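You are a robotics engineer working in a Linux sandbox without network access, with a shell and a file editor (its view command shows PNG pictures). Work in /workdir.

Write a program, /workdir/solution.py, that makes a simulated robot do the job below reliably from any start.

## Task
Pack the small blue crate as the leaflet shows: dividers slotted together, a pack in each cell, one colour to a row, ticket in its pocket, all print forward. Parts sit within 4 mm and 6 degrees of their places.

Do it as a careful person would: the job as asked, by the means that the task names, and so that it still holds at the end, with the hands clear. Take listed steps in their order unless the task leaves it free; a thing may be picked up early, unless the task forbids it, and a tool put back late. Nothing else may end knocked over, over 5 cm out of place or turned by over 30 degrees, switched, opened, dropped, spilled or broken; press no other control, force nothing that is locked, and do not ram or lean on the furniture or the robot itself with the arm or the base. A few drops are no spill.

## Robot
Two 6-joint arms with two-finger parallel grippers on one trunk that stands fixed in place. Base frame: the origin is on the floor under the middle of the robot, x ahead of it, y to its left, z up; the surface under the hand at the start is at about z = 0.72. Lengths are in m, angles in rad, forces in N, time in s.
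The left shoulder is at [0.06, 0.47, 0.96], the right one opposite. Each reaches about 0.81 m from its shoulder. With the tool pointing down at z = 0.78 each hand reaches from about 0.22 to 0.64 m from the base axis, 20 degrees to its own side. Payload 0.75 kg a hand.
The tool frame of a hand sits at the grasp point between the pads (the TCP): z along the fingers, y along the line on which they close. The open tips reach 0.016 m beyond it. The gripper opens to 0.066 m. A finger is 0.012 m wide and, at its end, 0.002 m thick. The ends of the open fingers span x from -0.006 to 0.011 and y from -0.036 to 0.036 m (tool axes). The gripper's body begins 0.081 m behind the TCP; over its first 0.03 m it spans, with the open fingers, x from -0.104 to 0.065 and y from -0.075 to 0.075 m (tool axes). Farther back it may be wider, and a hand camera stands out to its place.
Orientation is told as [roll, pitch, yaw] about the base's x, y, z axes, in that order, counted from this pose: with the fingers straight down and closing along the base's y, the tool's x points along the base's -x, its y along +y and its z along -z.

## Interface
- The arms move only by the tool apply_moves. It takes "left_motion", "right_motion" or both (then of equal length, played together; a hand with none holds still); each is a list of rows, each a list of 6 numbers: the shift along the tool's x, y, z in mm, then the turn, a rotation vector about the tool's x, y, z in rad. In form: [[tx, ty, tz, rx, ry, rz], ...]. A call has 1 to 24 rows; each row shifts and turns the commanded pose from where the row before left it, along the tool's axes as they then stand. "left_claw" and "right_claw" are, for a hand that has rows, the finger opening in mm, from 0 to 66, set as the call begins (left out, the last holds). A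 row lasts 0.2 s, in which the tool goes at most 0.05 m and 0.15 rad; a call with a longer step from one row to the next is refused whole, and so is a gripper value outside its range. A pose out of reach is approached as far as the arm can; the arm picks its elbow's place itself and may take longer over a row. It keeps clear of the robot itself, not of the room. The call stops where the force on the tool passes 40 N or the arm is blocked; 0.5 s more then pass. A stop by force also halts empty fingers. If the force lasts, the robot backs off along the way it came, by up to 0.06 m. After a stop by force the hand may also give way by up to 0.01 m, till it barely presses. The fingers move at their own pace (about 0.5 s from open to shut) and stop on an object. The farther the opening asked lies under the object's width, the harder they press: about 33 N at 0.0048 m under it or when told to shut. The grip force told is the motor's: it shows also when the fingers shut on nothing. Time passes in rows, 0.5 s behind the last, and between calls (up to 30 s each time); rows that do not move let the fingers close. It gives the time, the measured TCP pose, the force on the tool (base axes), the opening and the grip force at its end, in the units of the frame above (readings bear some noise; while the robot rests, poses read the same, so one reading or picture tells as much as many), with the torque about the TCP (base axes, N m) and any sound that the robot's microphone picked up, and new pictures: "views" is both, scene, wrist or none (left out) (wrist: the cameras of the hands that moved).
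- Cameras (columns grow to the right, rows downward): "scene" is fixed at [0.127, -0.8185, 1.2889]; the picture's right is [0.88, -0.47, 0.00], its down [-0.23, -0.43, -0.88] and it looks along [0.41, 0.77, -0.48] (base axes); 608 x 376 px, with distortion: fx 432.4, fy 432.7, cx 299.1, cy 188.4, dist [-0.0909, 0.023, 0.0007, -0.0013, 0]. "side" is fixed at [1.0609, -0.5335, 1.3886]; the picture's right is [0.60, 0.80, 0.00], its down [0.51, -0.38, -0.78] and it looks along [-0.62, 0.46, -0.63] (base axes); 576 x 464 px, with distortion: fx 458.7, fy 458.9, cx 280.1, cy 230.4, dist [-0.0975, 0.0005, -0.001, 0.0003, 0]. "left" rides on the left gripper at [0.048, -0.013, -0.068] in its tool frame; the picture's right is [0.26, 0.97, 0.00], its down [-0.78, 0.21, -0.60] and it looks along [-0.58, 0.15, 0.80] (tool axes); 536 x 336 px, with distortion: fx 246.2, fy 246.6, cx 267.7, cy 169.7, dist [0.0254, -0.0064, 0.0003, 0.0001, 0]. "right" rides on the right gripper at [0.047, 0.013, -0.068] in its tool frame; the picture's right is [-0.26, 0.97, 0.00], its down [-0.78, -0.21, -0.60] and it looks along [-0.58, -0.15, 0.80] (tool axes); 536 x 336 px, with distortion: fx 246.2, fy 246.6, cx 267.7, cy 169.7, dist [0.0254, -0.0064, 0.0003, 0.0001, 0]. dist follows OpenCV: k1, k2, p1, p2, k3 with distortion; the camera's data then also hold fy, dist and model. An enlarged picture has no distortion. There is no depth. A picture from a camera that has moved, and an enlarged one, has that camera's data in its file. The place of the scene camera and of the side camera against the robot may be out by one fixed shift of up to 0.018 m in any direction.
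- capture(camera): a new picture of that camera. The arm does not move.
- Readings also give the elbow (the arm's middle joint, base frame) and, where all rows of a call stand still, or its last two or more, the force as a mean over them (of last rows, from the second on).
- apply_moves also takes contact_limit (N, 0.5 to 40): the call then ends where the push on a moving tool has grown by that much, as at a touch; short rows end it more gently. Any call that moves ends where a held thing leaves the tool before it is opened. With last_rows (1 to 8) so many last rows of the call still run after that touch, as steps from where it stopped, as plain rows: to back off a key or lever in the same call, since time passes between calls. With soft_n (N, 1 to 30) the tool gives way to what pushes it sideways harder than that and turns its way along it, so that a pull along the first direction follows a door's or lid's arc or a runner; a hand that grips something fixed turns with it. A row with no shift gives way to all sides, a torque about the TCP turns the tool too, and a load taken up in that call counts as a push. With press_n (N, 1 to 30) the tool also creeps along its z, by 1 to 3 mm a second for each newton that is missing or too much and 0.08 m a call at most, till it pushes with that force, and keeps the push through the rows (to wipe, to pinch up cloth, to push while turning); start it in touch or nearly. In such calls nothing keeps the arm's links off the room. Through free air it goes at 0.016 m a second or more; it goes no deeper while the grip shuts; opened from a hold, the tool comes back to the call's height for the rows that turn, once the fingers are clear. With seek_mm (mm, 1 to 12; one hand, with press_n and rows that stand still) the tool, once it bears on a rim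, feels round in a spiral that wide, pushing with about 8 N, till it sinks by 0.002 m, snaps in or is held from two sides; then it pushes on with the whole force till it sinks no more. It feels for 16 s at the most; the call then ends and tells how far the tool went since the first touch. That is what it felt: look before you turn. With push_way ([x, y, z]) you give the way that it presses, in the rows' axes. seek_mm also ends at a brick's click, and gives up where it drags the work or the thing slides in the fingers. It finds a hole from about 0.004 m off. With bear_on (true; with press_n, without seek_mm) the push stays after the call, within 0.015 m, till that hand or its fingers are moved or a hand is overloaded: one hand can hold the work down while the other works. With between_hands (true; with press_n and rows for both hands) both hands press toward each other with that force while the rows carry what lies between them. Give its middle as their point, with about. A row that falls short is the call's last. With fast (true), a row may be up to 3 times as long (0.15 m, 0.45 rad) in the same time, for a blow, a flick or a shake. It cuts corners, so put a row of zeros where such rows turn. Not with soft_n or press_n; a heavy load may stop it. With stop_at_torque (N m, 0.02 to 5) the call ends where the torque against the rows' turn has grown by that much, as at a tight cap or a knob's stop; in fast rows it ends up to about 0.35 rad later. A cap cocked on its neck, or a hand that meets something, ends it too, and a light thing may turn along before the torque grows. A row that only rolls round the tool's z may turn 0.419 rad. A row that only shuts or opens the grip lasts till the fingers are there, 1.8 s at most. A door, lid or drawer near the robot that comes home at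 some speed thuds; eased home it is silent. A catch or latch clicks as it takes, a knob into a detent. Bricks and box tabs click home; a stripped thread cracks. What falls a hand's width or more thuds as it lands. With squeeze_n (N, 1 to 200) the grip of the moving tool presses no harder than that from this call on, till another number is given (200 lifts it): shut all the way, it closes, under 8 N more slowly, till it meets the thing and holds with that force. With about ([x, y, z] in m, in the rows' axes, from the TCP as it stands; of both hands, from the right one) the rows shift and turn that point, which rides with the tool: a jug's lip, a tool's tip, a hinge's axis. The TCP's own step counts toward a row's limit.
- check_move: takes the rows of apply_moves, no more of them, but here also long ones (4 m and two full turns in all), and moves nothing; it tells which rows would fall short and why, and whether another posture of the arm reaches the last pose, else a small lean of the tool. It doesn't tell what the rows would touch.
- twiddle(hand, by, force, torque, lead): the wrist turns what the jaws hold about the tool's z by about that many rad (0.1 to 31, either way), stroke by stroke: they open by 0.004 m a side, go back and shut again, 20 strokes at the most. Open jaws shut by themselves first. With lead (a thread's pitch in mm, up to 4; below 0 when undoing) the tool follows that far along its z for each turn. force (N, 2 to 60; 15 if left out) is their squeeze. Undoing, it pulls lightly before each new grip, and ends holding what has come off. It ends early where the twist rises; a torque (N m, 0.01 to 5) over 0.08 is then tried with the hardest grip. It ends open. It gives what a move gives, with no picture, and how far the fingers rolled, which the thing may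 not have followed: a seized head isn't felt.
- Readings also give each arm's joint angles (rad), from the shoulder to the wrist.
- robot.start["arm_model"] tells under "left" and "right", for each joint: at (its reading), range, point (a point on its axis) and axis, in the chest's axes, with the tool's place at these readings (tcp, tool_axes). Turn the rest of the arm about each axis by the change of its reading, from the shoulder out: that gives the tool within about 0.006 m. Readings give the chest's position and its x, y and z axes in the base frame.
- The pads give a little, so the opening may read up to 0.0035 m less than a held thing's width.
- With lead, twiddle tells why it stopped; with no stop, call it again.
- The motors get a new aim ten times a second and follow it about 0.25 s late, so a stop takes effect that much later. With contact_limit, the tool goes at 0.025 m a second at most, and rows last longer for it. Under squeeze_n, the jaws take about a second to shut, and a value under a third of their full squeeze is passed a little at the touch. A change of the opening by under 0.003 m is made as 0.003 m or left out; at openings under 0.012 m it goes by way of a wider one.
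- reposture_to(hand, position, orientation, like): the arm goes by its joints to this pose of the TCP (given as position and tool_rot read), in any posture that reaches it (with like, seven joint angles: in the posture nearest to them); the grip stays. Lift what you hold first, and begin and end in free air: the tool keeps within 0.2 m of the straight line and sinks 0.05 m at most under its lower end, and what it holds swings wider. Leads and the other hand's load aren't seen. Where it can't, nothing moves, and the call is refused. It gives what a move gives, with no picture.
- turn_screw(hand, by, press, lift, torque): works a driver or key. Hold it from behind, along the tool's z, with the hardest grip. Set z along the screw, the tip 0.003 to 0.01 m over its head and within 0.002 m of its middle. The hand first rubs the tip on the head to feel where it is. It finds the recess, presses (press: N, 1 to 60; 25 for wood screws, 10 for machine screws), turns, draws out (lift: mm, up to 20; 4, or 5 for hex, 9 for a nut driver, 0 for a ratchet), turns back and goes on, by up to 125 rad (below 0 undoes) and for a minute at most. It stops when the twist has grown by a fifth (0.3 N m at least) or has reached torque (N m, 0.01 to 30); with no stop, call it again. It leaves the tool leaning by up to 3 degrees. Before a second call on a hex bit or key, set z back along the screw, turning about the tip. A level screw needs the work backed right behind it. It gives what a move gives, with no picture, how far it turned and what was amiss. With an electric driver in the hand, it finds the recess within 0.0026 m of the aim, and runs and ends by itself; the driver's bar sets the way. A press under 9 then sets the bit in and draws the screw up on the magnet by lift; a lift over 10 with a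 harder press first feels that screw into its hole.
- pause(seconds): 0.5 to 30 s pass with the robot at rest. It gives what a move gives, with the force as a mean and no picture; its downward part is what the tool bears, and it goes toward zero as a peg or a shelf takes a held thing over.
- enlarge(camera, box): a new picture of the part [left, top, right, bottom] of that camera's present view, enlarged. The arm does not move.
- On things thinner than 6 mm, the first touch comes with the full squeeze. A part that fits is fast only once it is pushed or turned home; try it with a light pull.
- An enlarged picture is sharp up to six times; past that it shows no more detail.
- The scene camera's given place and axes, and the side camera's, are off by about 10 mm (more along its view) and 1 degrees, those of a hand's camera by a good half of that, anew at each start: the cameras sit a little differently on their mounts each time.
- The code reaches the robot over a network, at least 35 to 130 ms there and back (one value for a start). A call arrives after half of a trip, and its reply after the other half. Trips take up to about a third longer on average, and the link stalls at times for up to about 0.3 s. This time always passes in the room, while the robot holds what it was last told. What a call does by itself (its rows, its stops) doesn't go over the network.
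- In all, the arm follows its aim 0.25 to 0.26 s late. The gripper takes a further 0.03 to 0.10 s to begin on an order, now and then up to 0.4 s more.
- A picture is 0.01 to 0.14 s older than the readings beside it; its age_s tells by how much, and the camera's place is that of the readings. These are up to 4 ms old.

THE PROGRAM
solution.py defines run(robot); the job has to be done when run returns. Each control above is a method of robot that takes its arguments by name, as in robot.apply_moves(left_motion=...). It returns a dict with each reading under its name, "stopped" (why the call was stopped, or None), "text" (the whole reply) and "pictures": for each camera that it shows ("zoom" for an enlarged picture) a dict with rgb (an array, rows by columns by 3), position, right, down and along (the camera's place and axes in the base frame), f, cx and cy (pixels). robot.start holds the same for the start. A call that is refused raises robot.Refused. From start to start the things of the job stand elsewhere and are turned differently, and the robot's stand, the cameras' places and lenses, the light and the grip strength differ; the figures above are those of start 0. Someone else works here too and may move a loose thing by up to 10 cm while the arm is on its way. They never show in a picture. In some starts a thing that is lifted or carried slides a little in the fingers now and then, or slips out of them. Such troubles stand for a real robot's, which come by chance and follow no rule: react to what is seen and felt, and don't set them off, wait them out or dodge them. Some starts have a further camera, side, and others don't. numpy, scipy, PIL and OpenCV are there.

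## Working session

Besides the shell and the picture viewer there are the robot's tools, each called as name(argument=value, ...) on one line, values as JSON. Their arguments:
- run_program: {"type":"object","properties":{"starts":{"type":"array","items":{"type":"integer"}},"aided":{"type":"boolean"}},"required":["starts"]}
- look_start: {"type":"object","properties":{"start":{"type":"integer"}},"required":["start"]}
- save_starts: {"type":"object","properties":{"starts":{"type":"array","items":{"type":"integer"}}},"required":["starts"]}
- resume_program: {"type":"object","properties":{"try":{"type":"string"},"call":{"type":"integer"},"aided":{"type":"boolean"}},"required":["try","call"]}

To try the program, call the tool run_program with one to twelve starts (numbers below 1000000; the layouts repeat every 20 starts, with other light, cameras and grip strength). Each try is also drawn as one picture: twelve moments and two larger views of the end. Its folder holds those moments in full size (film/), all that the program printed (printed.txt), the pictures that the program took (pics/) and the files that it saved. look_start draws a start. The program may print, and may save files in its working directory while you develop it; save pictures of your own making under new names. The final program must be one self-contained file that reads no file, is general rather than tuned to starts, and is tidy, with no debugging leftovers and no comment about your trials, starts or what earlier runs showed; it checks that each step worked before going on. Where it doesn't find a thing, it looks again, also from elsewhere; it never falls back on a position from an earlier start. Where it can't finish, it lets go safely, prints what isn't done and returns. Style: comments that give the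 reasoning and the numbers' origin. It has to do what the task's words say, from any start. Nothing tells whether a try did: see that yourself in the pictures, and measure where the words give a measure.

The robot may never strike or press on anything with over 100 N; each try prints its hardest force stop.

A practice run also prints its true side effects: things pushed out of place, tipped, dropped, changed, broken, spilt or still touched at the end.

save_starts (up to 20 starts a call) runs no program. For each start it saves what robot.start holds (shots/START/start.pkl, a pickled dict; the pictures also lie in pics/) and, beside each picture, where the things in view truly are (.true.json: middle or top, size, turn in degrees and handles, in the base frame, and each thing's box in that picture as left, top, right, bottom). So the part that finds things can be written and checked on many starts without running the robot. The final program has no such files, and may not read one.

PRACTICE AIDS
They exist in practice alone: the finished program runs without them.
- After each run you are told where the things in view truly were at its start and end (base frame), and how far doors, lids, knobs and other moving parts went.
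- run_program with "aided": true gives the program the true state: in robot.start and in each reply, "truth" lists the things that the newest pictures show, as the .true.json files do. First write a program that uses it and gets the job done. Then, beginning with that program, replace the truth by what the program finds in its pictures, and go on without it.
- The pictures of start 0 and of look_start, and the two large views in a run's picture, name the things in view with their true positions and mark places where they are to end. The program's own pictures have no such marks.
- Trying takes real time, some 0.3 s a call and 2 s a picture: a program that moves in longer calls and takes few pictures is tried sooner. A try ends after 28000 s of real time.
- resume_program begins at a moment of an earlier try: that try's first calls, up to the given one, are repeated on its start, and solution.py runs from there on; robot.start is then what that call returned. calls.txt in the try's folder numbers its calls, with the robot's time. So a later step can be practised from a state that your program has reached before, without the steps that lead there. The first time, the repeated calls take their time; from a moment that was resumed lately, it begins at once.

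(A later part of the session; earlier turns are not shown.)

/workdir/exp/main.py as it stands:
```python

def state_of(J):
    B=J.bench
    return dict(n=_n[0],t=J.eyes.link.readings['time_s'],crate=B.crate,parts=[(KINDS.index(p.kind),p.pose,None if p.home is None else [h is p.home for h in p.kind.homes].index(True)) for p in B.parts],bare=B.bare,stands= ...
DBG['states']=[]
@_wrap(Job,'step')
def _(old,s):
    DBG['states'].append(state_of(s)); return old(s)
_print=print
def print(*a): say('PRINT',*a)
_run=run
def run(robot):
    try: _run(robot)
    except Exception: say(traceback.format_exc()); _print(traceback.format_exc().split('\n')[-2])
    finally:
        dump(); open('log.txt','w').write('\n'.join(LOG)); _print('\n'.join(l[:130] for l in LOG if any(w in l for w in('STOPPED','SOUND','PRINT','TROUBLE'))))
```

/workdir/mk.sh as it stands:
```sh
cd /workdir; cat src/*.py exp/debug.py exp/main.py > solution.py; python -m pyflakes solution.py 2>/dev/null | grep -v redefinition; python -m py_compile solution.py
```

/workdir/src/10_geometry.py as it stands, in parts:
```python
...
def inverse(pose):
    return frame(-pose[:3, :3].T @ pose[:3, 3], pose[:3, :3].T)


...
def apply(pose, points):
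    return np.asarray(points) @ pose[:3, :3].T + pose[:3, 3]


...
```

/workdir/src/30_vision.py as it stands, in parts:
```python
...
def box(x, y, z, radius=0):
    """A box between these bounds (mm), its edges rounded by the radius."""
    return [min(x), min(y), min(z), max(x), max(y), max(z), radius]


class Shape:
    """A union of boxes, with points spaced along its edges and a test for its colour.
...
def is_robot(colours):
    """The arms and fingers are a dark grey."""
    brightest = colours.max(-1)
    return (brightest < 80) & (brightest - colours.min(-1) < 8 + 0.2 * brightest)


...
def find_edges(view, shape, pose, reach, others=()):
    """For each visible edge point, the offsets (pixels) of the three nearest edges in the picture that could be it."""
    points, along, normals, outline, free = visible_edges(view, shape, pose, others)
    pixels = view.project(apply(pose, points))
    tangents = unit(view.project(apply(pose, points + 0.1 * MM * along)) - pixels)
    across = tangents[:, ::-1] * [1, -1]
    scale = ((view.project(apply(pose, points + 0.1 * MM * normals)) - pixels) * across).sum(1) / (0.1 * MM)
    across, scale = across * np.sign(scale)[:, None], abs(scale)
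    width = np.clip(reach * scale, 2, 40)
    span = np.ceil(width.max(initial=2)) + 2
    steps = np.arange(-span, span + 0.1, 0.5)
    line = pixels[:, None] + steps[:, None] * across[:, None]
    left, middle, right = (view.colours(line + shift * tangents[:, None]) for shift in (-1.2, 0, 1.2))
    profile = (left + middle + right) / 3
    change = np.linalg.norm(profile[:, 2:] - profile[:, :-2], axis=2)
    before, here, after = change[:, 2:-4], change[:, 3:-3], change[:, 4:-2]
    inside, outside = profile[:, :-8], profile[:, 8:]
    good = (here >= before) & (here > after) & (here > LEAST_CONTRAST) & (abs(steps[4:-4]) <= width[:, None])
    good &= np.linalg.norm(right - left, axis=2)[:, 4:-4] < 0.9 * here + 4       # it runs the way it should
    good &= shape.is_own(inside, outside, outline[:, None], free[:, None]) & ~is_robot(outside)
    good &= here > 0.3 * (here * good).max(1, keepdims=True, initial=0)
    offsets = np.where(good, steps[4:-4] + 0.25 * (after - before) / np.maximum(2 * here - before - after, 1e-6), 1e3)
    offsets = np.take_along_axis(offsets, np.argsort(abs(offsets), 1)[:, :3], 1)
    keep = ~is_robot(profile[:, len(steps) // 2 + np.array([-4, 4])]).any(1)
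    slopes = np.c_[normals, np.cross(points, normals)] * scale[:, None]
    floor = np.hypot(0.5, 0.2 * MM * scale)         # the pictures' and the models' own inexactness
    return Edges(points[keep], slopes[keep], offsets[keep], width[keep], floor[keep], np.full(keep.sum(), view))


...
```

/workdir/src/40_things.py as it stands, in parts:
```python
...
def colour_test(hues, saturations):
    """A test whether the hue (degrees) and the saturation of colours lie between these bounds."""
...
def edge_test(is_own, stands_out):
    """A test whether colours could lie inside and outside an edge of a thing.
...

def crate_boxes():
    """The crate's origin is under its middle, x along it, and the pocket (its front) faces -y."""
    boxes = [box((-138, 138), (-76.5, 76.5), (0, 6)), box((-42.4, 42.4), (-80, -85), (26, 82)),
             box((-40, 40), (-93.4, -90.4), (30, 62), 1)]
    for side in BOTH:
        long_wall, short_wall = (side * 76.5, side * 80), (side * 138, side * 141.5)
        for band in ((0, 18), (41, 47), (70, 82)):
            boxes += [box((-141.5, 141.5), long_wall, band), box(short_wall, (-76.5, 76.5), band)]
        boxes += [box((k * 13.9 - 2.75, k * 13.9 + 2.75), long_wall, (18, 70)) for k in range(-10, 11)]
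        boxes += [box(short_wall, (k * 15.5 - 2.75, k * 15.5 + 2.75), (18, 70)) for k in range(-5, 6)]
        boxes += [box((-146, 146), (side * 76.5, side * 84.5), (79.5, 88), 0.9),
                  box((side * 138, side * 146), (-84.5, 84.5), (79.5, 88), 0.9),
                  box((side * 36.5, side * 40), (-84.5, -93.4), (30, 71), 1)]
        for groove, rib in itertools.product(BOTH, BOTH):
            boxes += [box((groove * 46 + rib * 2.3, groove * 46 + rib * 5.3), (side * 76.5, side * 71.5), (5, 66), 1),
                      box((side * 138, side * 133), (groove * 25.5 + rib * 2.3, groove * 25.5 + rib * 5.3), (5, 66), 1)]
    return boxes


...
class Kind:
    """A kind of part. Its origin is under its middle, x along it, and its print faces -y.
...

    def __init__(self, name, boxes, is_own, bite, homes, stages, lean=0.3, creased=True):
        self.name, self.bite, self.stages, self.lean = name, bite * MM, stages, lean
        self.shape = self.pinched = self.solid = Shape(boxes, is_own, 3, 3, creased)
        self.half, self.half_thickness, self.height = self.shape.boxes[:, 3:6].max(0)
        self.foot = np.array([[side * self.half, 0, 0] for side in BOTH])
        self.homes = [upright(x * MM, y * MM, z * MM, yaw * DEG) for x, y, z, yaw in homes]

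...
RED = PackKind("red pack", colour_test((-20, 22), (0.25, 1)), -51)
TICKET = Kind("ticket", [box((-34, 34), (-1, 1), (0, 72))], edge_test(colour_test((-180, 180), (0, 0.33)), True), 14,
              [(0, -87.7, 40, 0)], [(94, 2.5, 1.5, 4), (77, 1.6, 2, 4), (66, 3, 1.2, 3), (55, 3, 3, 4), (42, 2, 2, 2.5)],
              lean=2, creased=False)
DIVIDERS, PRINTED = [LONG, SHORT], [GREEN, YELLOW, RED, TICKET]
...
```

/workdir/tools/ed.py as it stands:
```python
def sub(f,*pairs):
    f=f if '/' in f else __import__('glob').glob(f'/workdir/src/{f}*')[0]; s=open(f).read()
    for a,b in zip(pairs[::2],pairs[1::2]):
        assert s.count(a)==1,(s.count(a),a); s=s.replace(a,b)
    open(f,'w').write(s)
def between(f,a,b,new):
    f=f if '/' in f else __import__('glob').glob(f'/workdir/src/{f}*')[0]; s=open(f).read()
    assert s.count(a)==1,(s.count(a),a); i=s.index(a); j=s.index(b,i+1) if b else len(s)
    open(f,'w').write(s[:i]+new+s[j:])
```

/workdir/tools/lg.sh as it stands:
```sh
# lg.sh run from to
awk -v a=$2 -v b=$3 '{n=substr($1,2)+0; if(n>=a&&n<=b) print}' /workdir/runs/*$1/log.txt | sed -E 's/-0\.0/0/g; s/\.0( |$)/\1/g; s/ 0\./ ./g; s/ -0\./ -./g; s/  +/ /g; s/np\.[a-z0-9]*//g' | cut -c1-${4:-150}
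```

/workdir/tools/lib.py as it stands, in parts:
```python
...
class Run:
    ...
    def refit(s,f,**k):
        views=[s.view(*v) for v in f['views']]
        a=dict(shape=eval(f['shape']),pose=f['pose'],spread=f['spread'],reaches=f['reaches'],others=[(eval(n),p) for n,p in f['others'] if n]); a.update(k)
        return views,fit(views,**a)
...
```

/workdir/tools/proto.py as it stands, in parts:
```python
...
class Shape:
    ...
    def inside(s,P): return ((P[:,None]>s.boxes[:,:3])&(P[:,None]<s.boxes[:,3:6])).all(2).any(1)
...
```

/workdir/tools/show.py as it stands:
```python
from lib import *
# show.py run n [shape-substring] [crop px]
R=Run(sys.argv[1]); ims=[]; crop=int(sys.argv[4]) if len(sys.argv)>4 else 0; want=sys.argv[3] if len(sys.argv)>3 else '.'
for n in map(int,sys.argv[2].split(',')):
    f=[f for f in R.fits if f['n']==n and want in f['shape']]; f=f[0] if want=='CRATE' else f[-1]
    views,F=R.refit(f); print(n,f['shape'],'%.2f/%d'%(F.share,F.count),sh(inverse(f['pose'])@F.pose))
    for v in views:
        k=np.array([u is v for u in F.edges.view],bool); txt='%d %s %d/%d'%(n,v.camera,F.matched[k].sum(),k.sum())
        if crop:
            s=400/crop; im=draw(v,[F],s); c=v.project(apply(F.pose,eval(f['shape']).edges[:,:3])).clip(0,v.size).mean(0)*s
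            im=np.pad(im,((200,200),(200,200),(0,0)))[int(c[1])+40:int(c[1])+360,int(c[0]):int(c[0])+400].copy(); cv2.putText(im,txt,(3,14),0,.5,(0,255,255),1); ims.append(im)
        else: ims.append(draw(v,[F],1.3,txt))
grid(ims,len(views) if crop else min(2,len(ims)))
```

```bash
cd /workdir/tools && python3 show.py 014_start131 637,646,660 TICKET 150 && cp ../v/a.png ../v/b.png && python3 show.py 014_start120 737,743,758 TICKET 150
```

```text
637 TICKET.shape 0.40/38 [20.24  0.2   0.34  0.04  0.37 -0.03]
646 TICKET.shape 0.64/49 [-0.13  0.19 -0.23  0.01 -0.06  0.29]
660 TICKET.shape 0.45/34 [1.19 1.49 0.05 0.17 0.02 0.78]
737 TICKET.shape 0.78/61 [-0.34 -0.63  0.08  0.1   0.27 -0.46]
743 TICKET.shape 0.65/11 [ 0.35  0.1  -0.    0.01 -0.31 -0.01]
758 TICKET.shape 0.71/24 [-0.24  0.47 -0.35 -0.84  0.02 -0.03]
```

View /workdir/v/b.png

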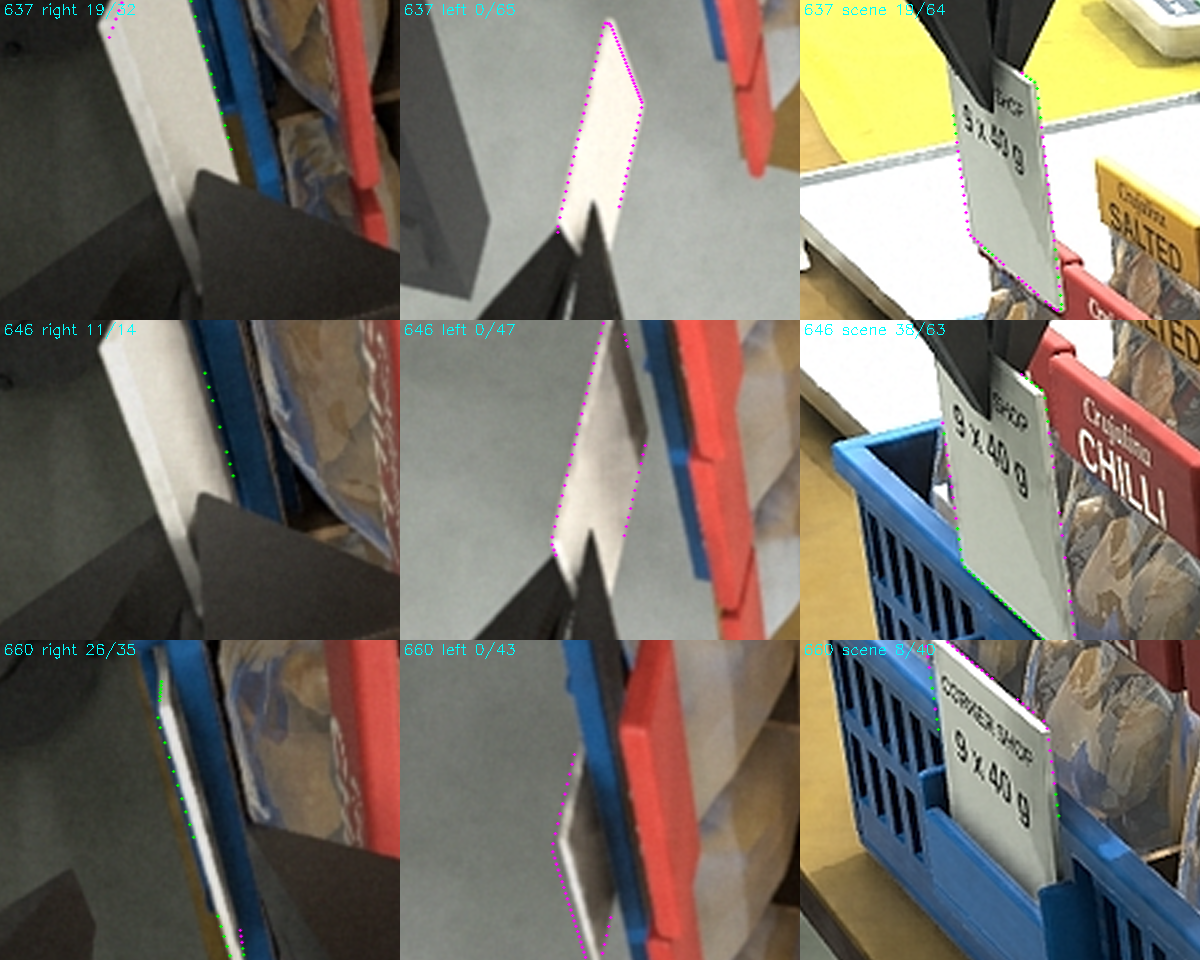

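View /workdir/v/a.png

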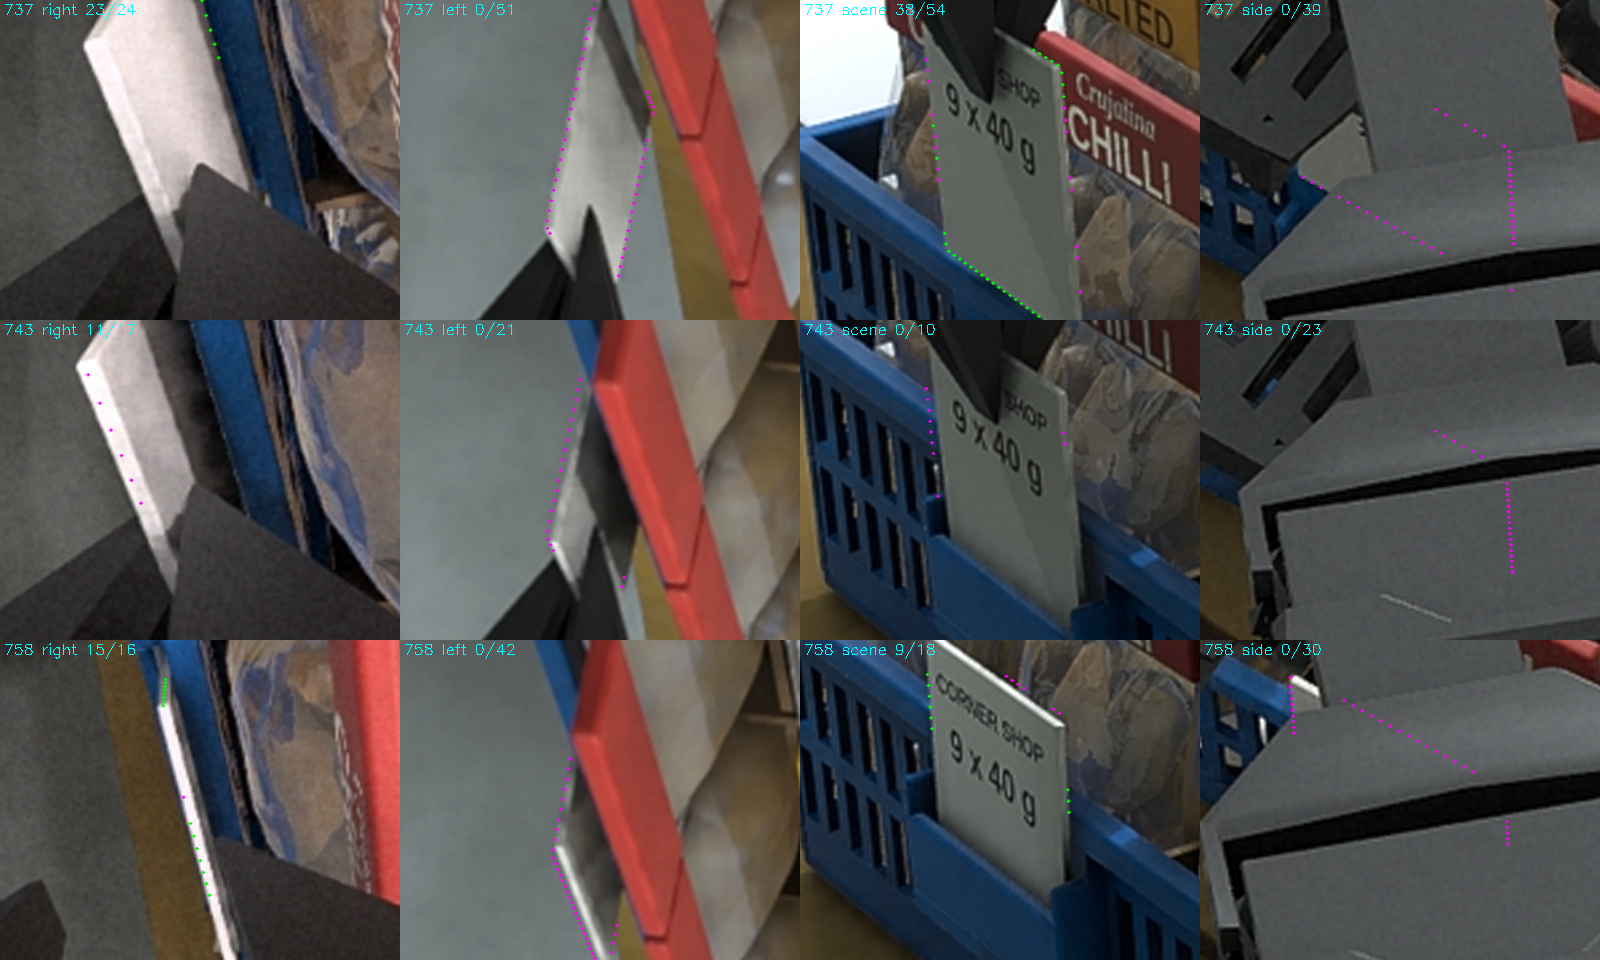

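```bash
cd /workdir/tools && cat > /tmp/e2.py <<'EOF'
import sys; sys.path.insert(0,'/workdir/tools')
from ed import *
sub('40',"stages, lean=0.3, creased=True):","stages, lean=0.3):","Shape(boxes, is_own, 3, 3, creased)","Shape(boxes, is_own, 3, 3)",
'''TICKET = Kind("ticket", [box((-34, 34), (-1, 1), (0, 72))], edge_test(colour_test((-180, 180), (0, 0.33)), True), 14,
              [(0, -87.7, 40, 0)], [(94, 2.5, 1.5, 4), (77, 1.6, 2, 4), (66, 3, 1.2, 3), (55, 3, 3, 4), (42, 2, 2, 2.5)],
              lean=2, creased=False)''',
'''TICKET = Kind("ticket", [box((-34, 34), (-1, 1), (0, 72))], is_paper_edge, 14, [(0, -87.7, 40, 0)],
              [(94, 2.5, 1.5, 4), (77, 1.6, 2, 4), (66, 3, 1.2, 3), (55, 3, 3, 4), (42, 2, 2, 2.5)], lean=2)''',
'''def crate_boxes():''','''def is_paper_edge(inside, outside, outline, free):
    """Paper has no colour to tell it from the floor and the bags, but it is brighter."""
    is_grey = colour_test((-180, 180), (0, 0.33))
    return is_grey(inside) & ~is_robot(inside) & (
        (outline & ~is_grey(outside)) | (inside.sum(-1) > 1.15 * outside.sum(-1)))


def crate_boxes():''')
sub('30'," & ~is_robot(outside)\n    good &= here","\n    good &= here",
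"    keep = ~is_robot(profile[:, len(steps) // 2 + np.array([-4, 4])]).any(1)\n",
"    # An edge that is missing where the picture is dark may be hidden by an arm, so it doesn't count.\n    keep = good.any(1) | ~is_robot(profile[:, len(steps) // 2 + np.array([-4, 4])]).any(1)\n")
EOF
python3 /tmp/e2.py; cat > x6.py <<'EOF'
from lib import *
want=sys.argv[1]
for nm in sys.argv[2:]:
    R=Run(nm); out=[]; best={}
    for f in R.fits:
        if f['shape'] and want in f['shape'] and f['share']**2*f['count']>best.get(f['n'],(0,))[0]: best[f['n']]=(f['share']**2*f['count'],f)
    for _,f in best.values():
        v,F=R.refit(f); out.append('%d %.2f/%d>%.2f,%.2f/%d d%.1f'%(f['n'],f['share'],f['count'],F.share,F.least_share,F.count,1000*abs(apply(inverse(f['out'])@F.pose,TICKET.foot)-TICKET.foot).max()))
    print(nm,' | '.join(out).replace('0.','.'))
EOF
python3 x6.py TICKET 014_start120 014_start124 014_start131 014_start123; python3 show.py 014_start124 1032,1105 TICKET
```

```text
014_start120 72 .79/160>.80,.62/168 d.0 | 713 .53/32>.53,.23/32 d.0 | 727 .77/83>.76,.60/163 d.6 | 737 .71/67>.74,.55/154 d.1 | 743 .81/17>.81,.58/87 d1.3 | 751 .65/36>.83,.62/76 d.2 | 758 .51/52>.77,.58/157 d.9 | 773 .82/191>.92,.70/349 d.4
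014_start124 74 .67/66>.85,.61/127 d2.2 | 92 .70/166>.88,.71/285 d1.0 | 1032 .36/16>.90,.43/43 d.7 | 1064 .65/32>.76,.07/37 d.4 | 1082 .47/130>.62,.41/211 d.5 | 1100 .55/219>.68,.45/346 d1.1 | 1105 .47/21>.94,.82/45 d1.0 | 1119 .68/80>.85,.47/107 d.4 | 1130 .89/100>.89,.53/110 d.1 | 1141 .94/102>.95,.63/117 d.0 | 1152 .91/103>.93,.57/114 d.3 | 1158 .92/47>.95,.29/56 d.2 | 1168 .93/38>.94,.27/46 d.2 | 1175 .75/76>.82,.21/94 d.1 | 1181 .71/79>.82,.26/97 d.7 | 1191 .91/32>.94,.40/44 d.3 | 1198 .93/38>.94,.14/46 d.4 | 1205 .78/84>.90,.22/107 d.5 | 1220 .86/270>.91,.78/354 d.3
014_start131 73 .82/130>.81,.47/129 d.0 | 629 .65/47>.64,.52/46 d.0 | 637 .67/18>.73,.52/159 d2.0 | 646 .59/57>.79,.41/162 d.3 | 650 .51/37>.88,.52/89 d.4 | 654 .53/34>.87,.58/85 d.7 | 660 .53/86>.91,.52/163 d.6 | 674 .75/117>.95,.84/287 d.5 | 734 .70/101>.94,.84/271 d.6
014_start123 75 .84/162>.83,.58/165 d.1
1032 TICKET.shape 0.46/16 [ 0.01 -1.06  0.03 -0.   -0.01 -0.27]
1105 TICKET.shape 0.94/45 [-0.29  1.61 -0.18  2.16 -0.04  0.52]
```

```bash
cd /workdir/tools && cat > x7.py <<'EOF'
from lib import *
S=collections.defaultdict(list)
for nm in sys.argv[1:]:
    R=Run(nm); best={}
    for i,f in enumerate(R.fits):
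        if not f['shape'] or f['n']<100 or f['share']<.5: continue
        k=(f['n'],f['shape'],f['views'][0][1])
        if f['shape']=='CRATE' and f['n']%4: continue
        if f['share']**2*f['count']>best.get(k,(0,))[0]: best[k]=(f['share']**2*f['count'],f)
    for _,f in best.values():
        v,F=R.refit(f); c=eval(f['shape']).corners
        S[f['shape'].replace('GREEN','P').replace('YELLOW','P').replace('RED','P'),len(v)>1].append((f['share'],f['count'],F.share,F.count,1000*abs(apply(inverse(f['out'])@F.pose,c)-c).max(),R.start,f['n']))
for k,a in S.items():
    a=np.array(a); print(k,len(a),a[:,:4].mean(0),'d50/90',np.percentile(a[:,4],[50,90]),'worst',a[np.argsort(-a[:,4])[:2],4:].tolist().__repr__()[:0],[(round(r[4],1),int(r[5]),int(r[6])) for r in a[np.argsort(-a[:,4])[:2]].tolist()])
EOF
time python3 x7.py 014_start120 014_start124 014_start131
```

```text
('LONG.shape', False) 6 [ 0.78 84.17  0.78 84.  ] d50/90 [0.04 0.52] worst  [(0.6, 131, 101), (0.4, 124, 190)]
('LONG.shape', True) 44 [  0.77 304.5    0.81 390.2 ] d50/90 [0.18 1.61] worst  [(3.8, 131, 111), (3.3, 131, 170)]
('CRATE', False) 226 [  0.75 457.5    0.77 532.68] d50/90 [0.13 0.5 ] worst  [(4.4, 131, 576), (1.1, 131, 528)]
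('SHORT.shape', False) 6 [ 0.94 54.33  0.94 54.33] d50/90 [0. 0.] worst  [(0.0, 120, 229), (0.0, 120, 192)]
('SHORT.shape', True) 31 [  0.76 214.77   0.78 242.13] d50/90 [0.08 0.7 ] worst  [(2.1, 124, 272), (1.4, 124, 313)]
('P.shape', False) 41 [ 0.85 64.73  0.85 69.37] d50/90 [0.05 0.41] worst  [(0.6, 124, 327), (0.6, 120, 353)]
('P.pinched', True) 158 [  0.79  79.85   0.82 113.94] d50/90 [0.22 0.89] worst  [(8.1, 124, 614), (5.4, 124, 501)]
('P.shape', True) 54 [  0.83 247.63   0.85 286.43] d50/90 [0.1  0.55] worst  [(3.1, 124, 727), (1.7, 124, 1028)]
('TICKET.shape', False) 2 [ 0.59 39.5   0.59 39.  ] d50/90 [0.01 0.02] worst  [(0.0, 131, 629), (0.0, 120, 713)]
('TICKET.shape', True) 29 [  0.72  78.83   0.83 137.31] d50/90 [0.46 1.24] worst  [(20.0, 131, 637), (5.2, 124, 1082)]
real	0m57.889s
user	1m45.313s
sys	0m2.503s
```

```bash
cd /workdir/tools && sed -i "s/f=f\[0\] if want=='CRATE' else f\[-1\]/f=f[0] if want=='CRATE' else max((g for g in f if g['shape']!='CRATE'),key=lambda g:g['share']**2*g['count'])/" show.py && python3 show.py 014_start124 501,614,727 . 220; sh lg.sh 014_start124 495 505; sh lg.sh 014_start124 600 632
```

```text
501 GREEN.pinched 0.67/56 [ 4.41 -0.14  0.42 -0.11  1.18 -0.09]
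614 YELLOW.pinched 0.83/120 [ 8.    0.25  0.03  0.05 -0.52 -0.2 ]
727 YELLOW.shape 0.79/108 [0.23 0.04 0.17 0.13 0.08 0.14]
[495] stage 1 -1.1 2.4 2.1 -.1 .4 -.2 | grip .4 0 -1.4 0 -.4 0 .56 .13/43 .76/217 .74/524 .80/476 .76/530 print .00
[501] stage 2 -.5 .8 1 .2 .2 .1 | grip .3 0 -1.6 0 -.4 0 .54 .22/33 .79/189 .75/559 .78/457 .75/527 print .00
[601] aloft grip -3 0 1.2 0 -.8 0 .73 .37/97 .73/199 .67/540 .80/437 .54/218 print .00
[609] stage 0 1.2 0 .8 .1 -.1 .1 | grip -3.2 0 1.6 0 -.7 0 .60 .20/77 .74/178 .68/532 .84/461 .70/266 print .00
[614] stage 1 1.6 1.3 2.7 .1 -.3 -.4 | grip -3.2 0 1.7 0 -.7 0 .62 .20/71 .77/161 .72/543 .83/458 .72/326 print .00
[625] stage 2 2.6 -.6 -.3 -.1 -.3 0 | grip -3.4 0 1.7 0 -.8 0 .65 .32/49 .87/119 .68/544 .85/478 .76/420 print .00
```

View /workdir/v/a.png

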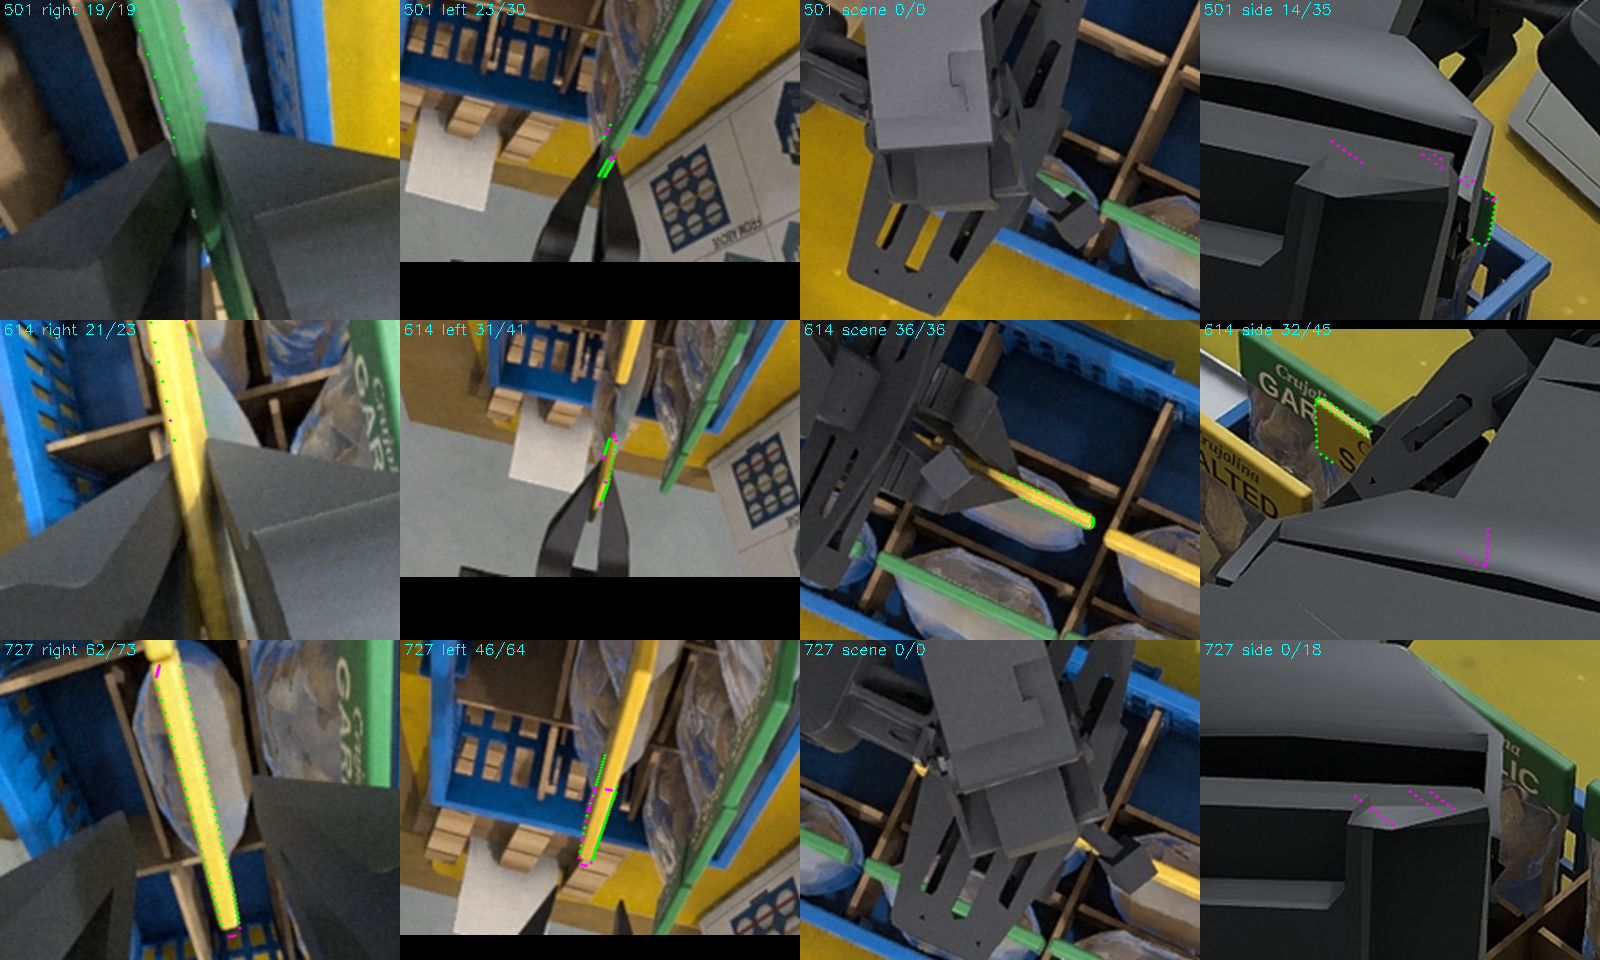

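```bash
cd /workdir && sh mk.sh && python3 -c "import solution"
```

```text
(no output)
```

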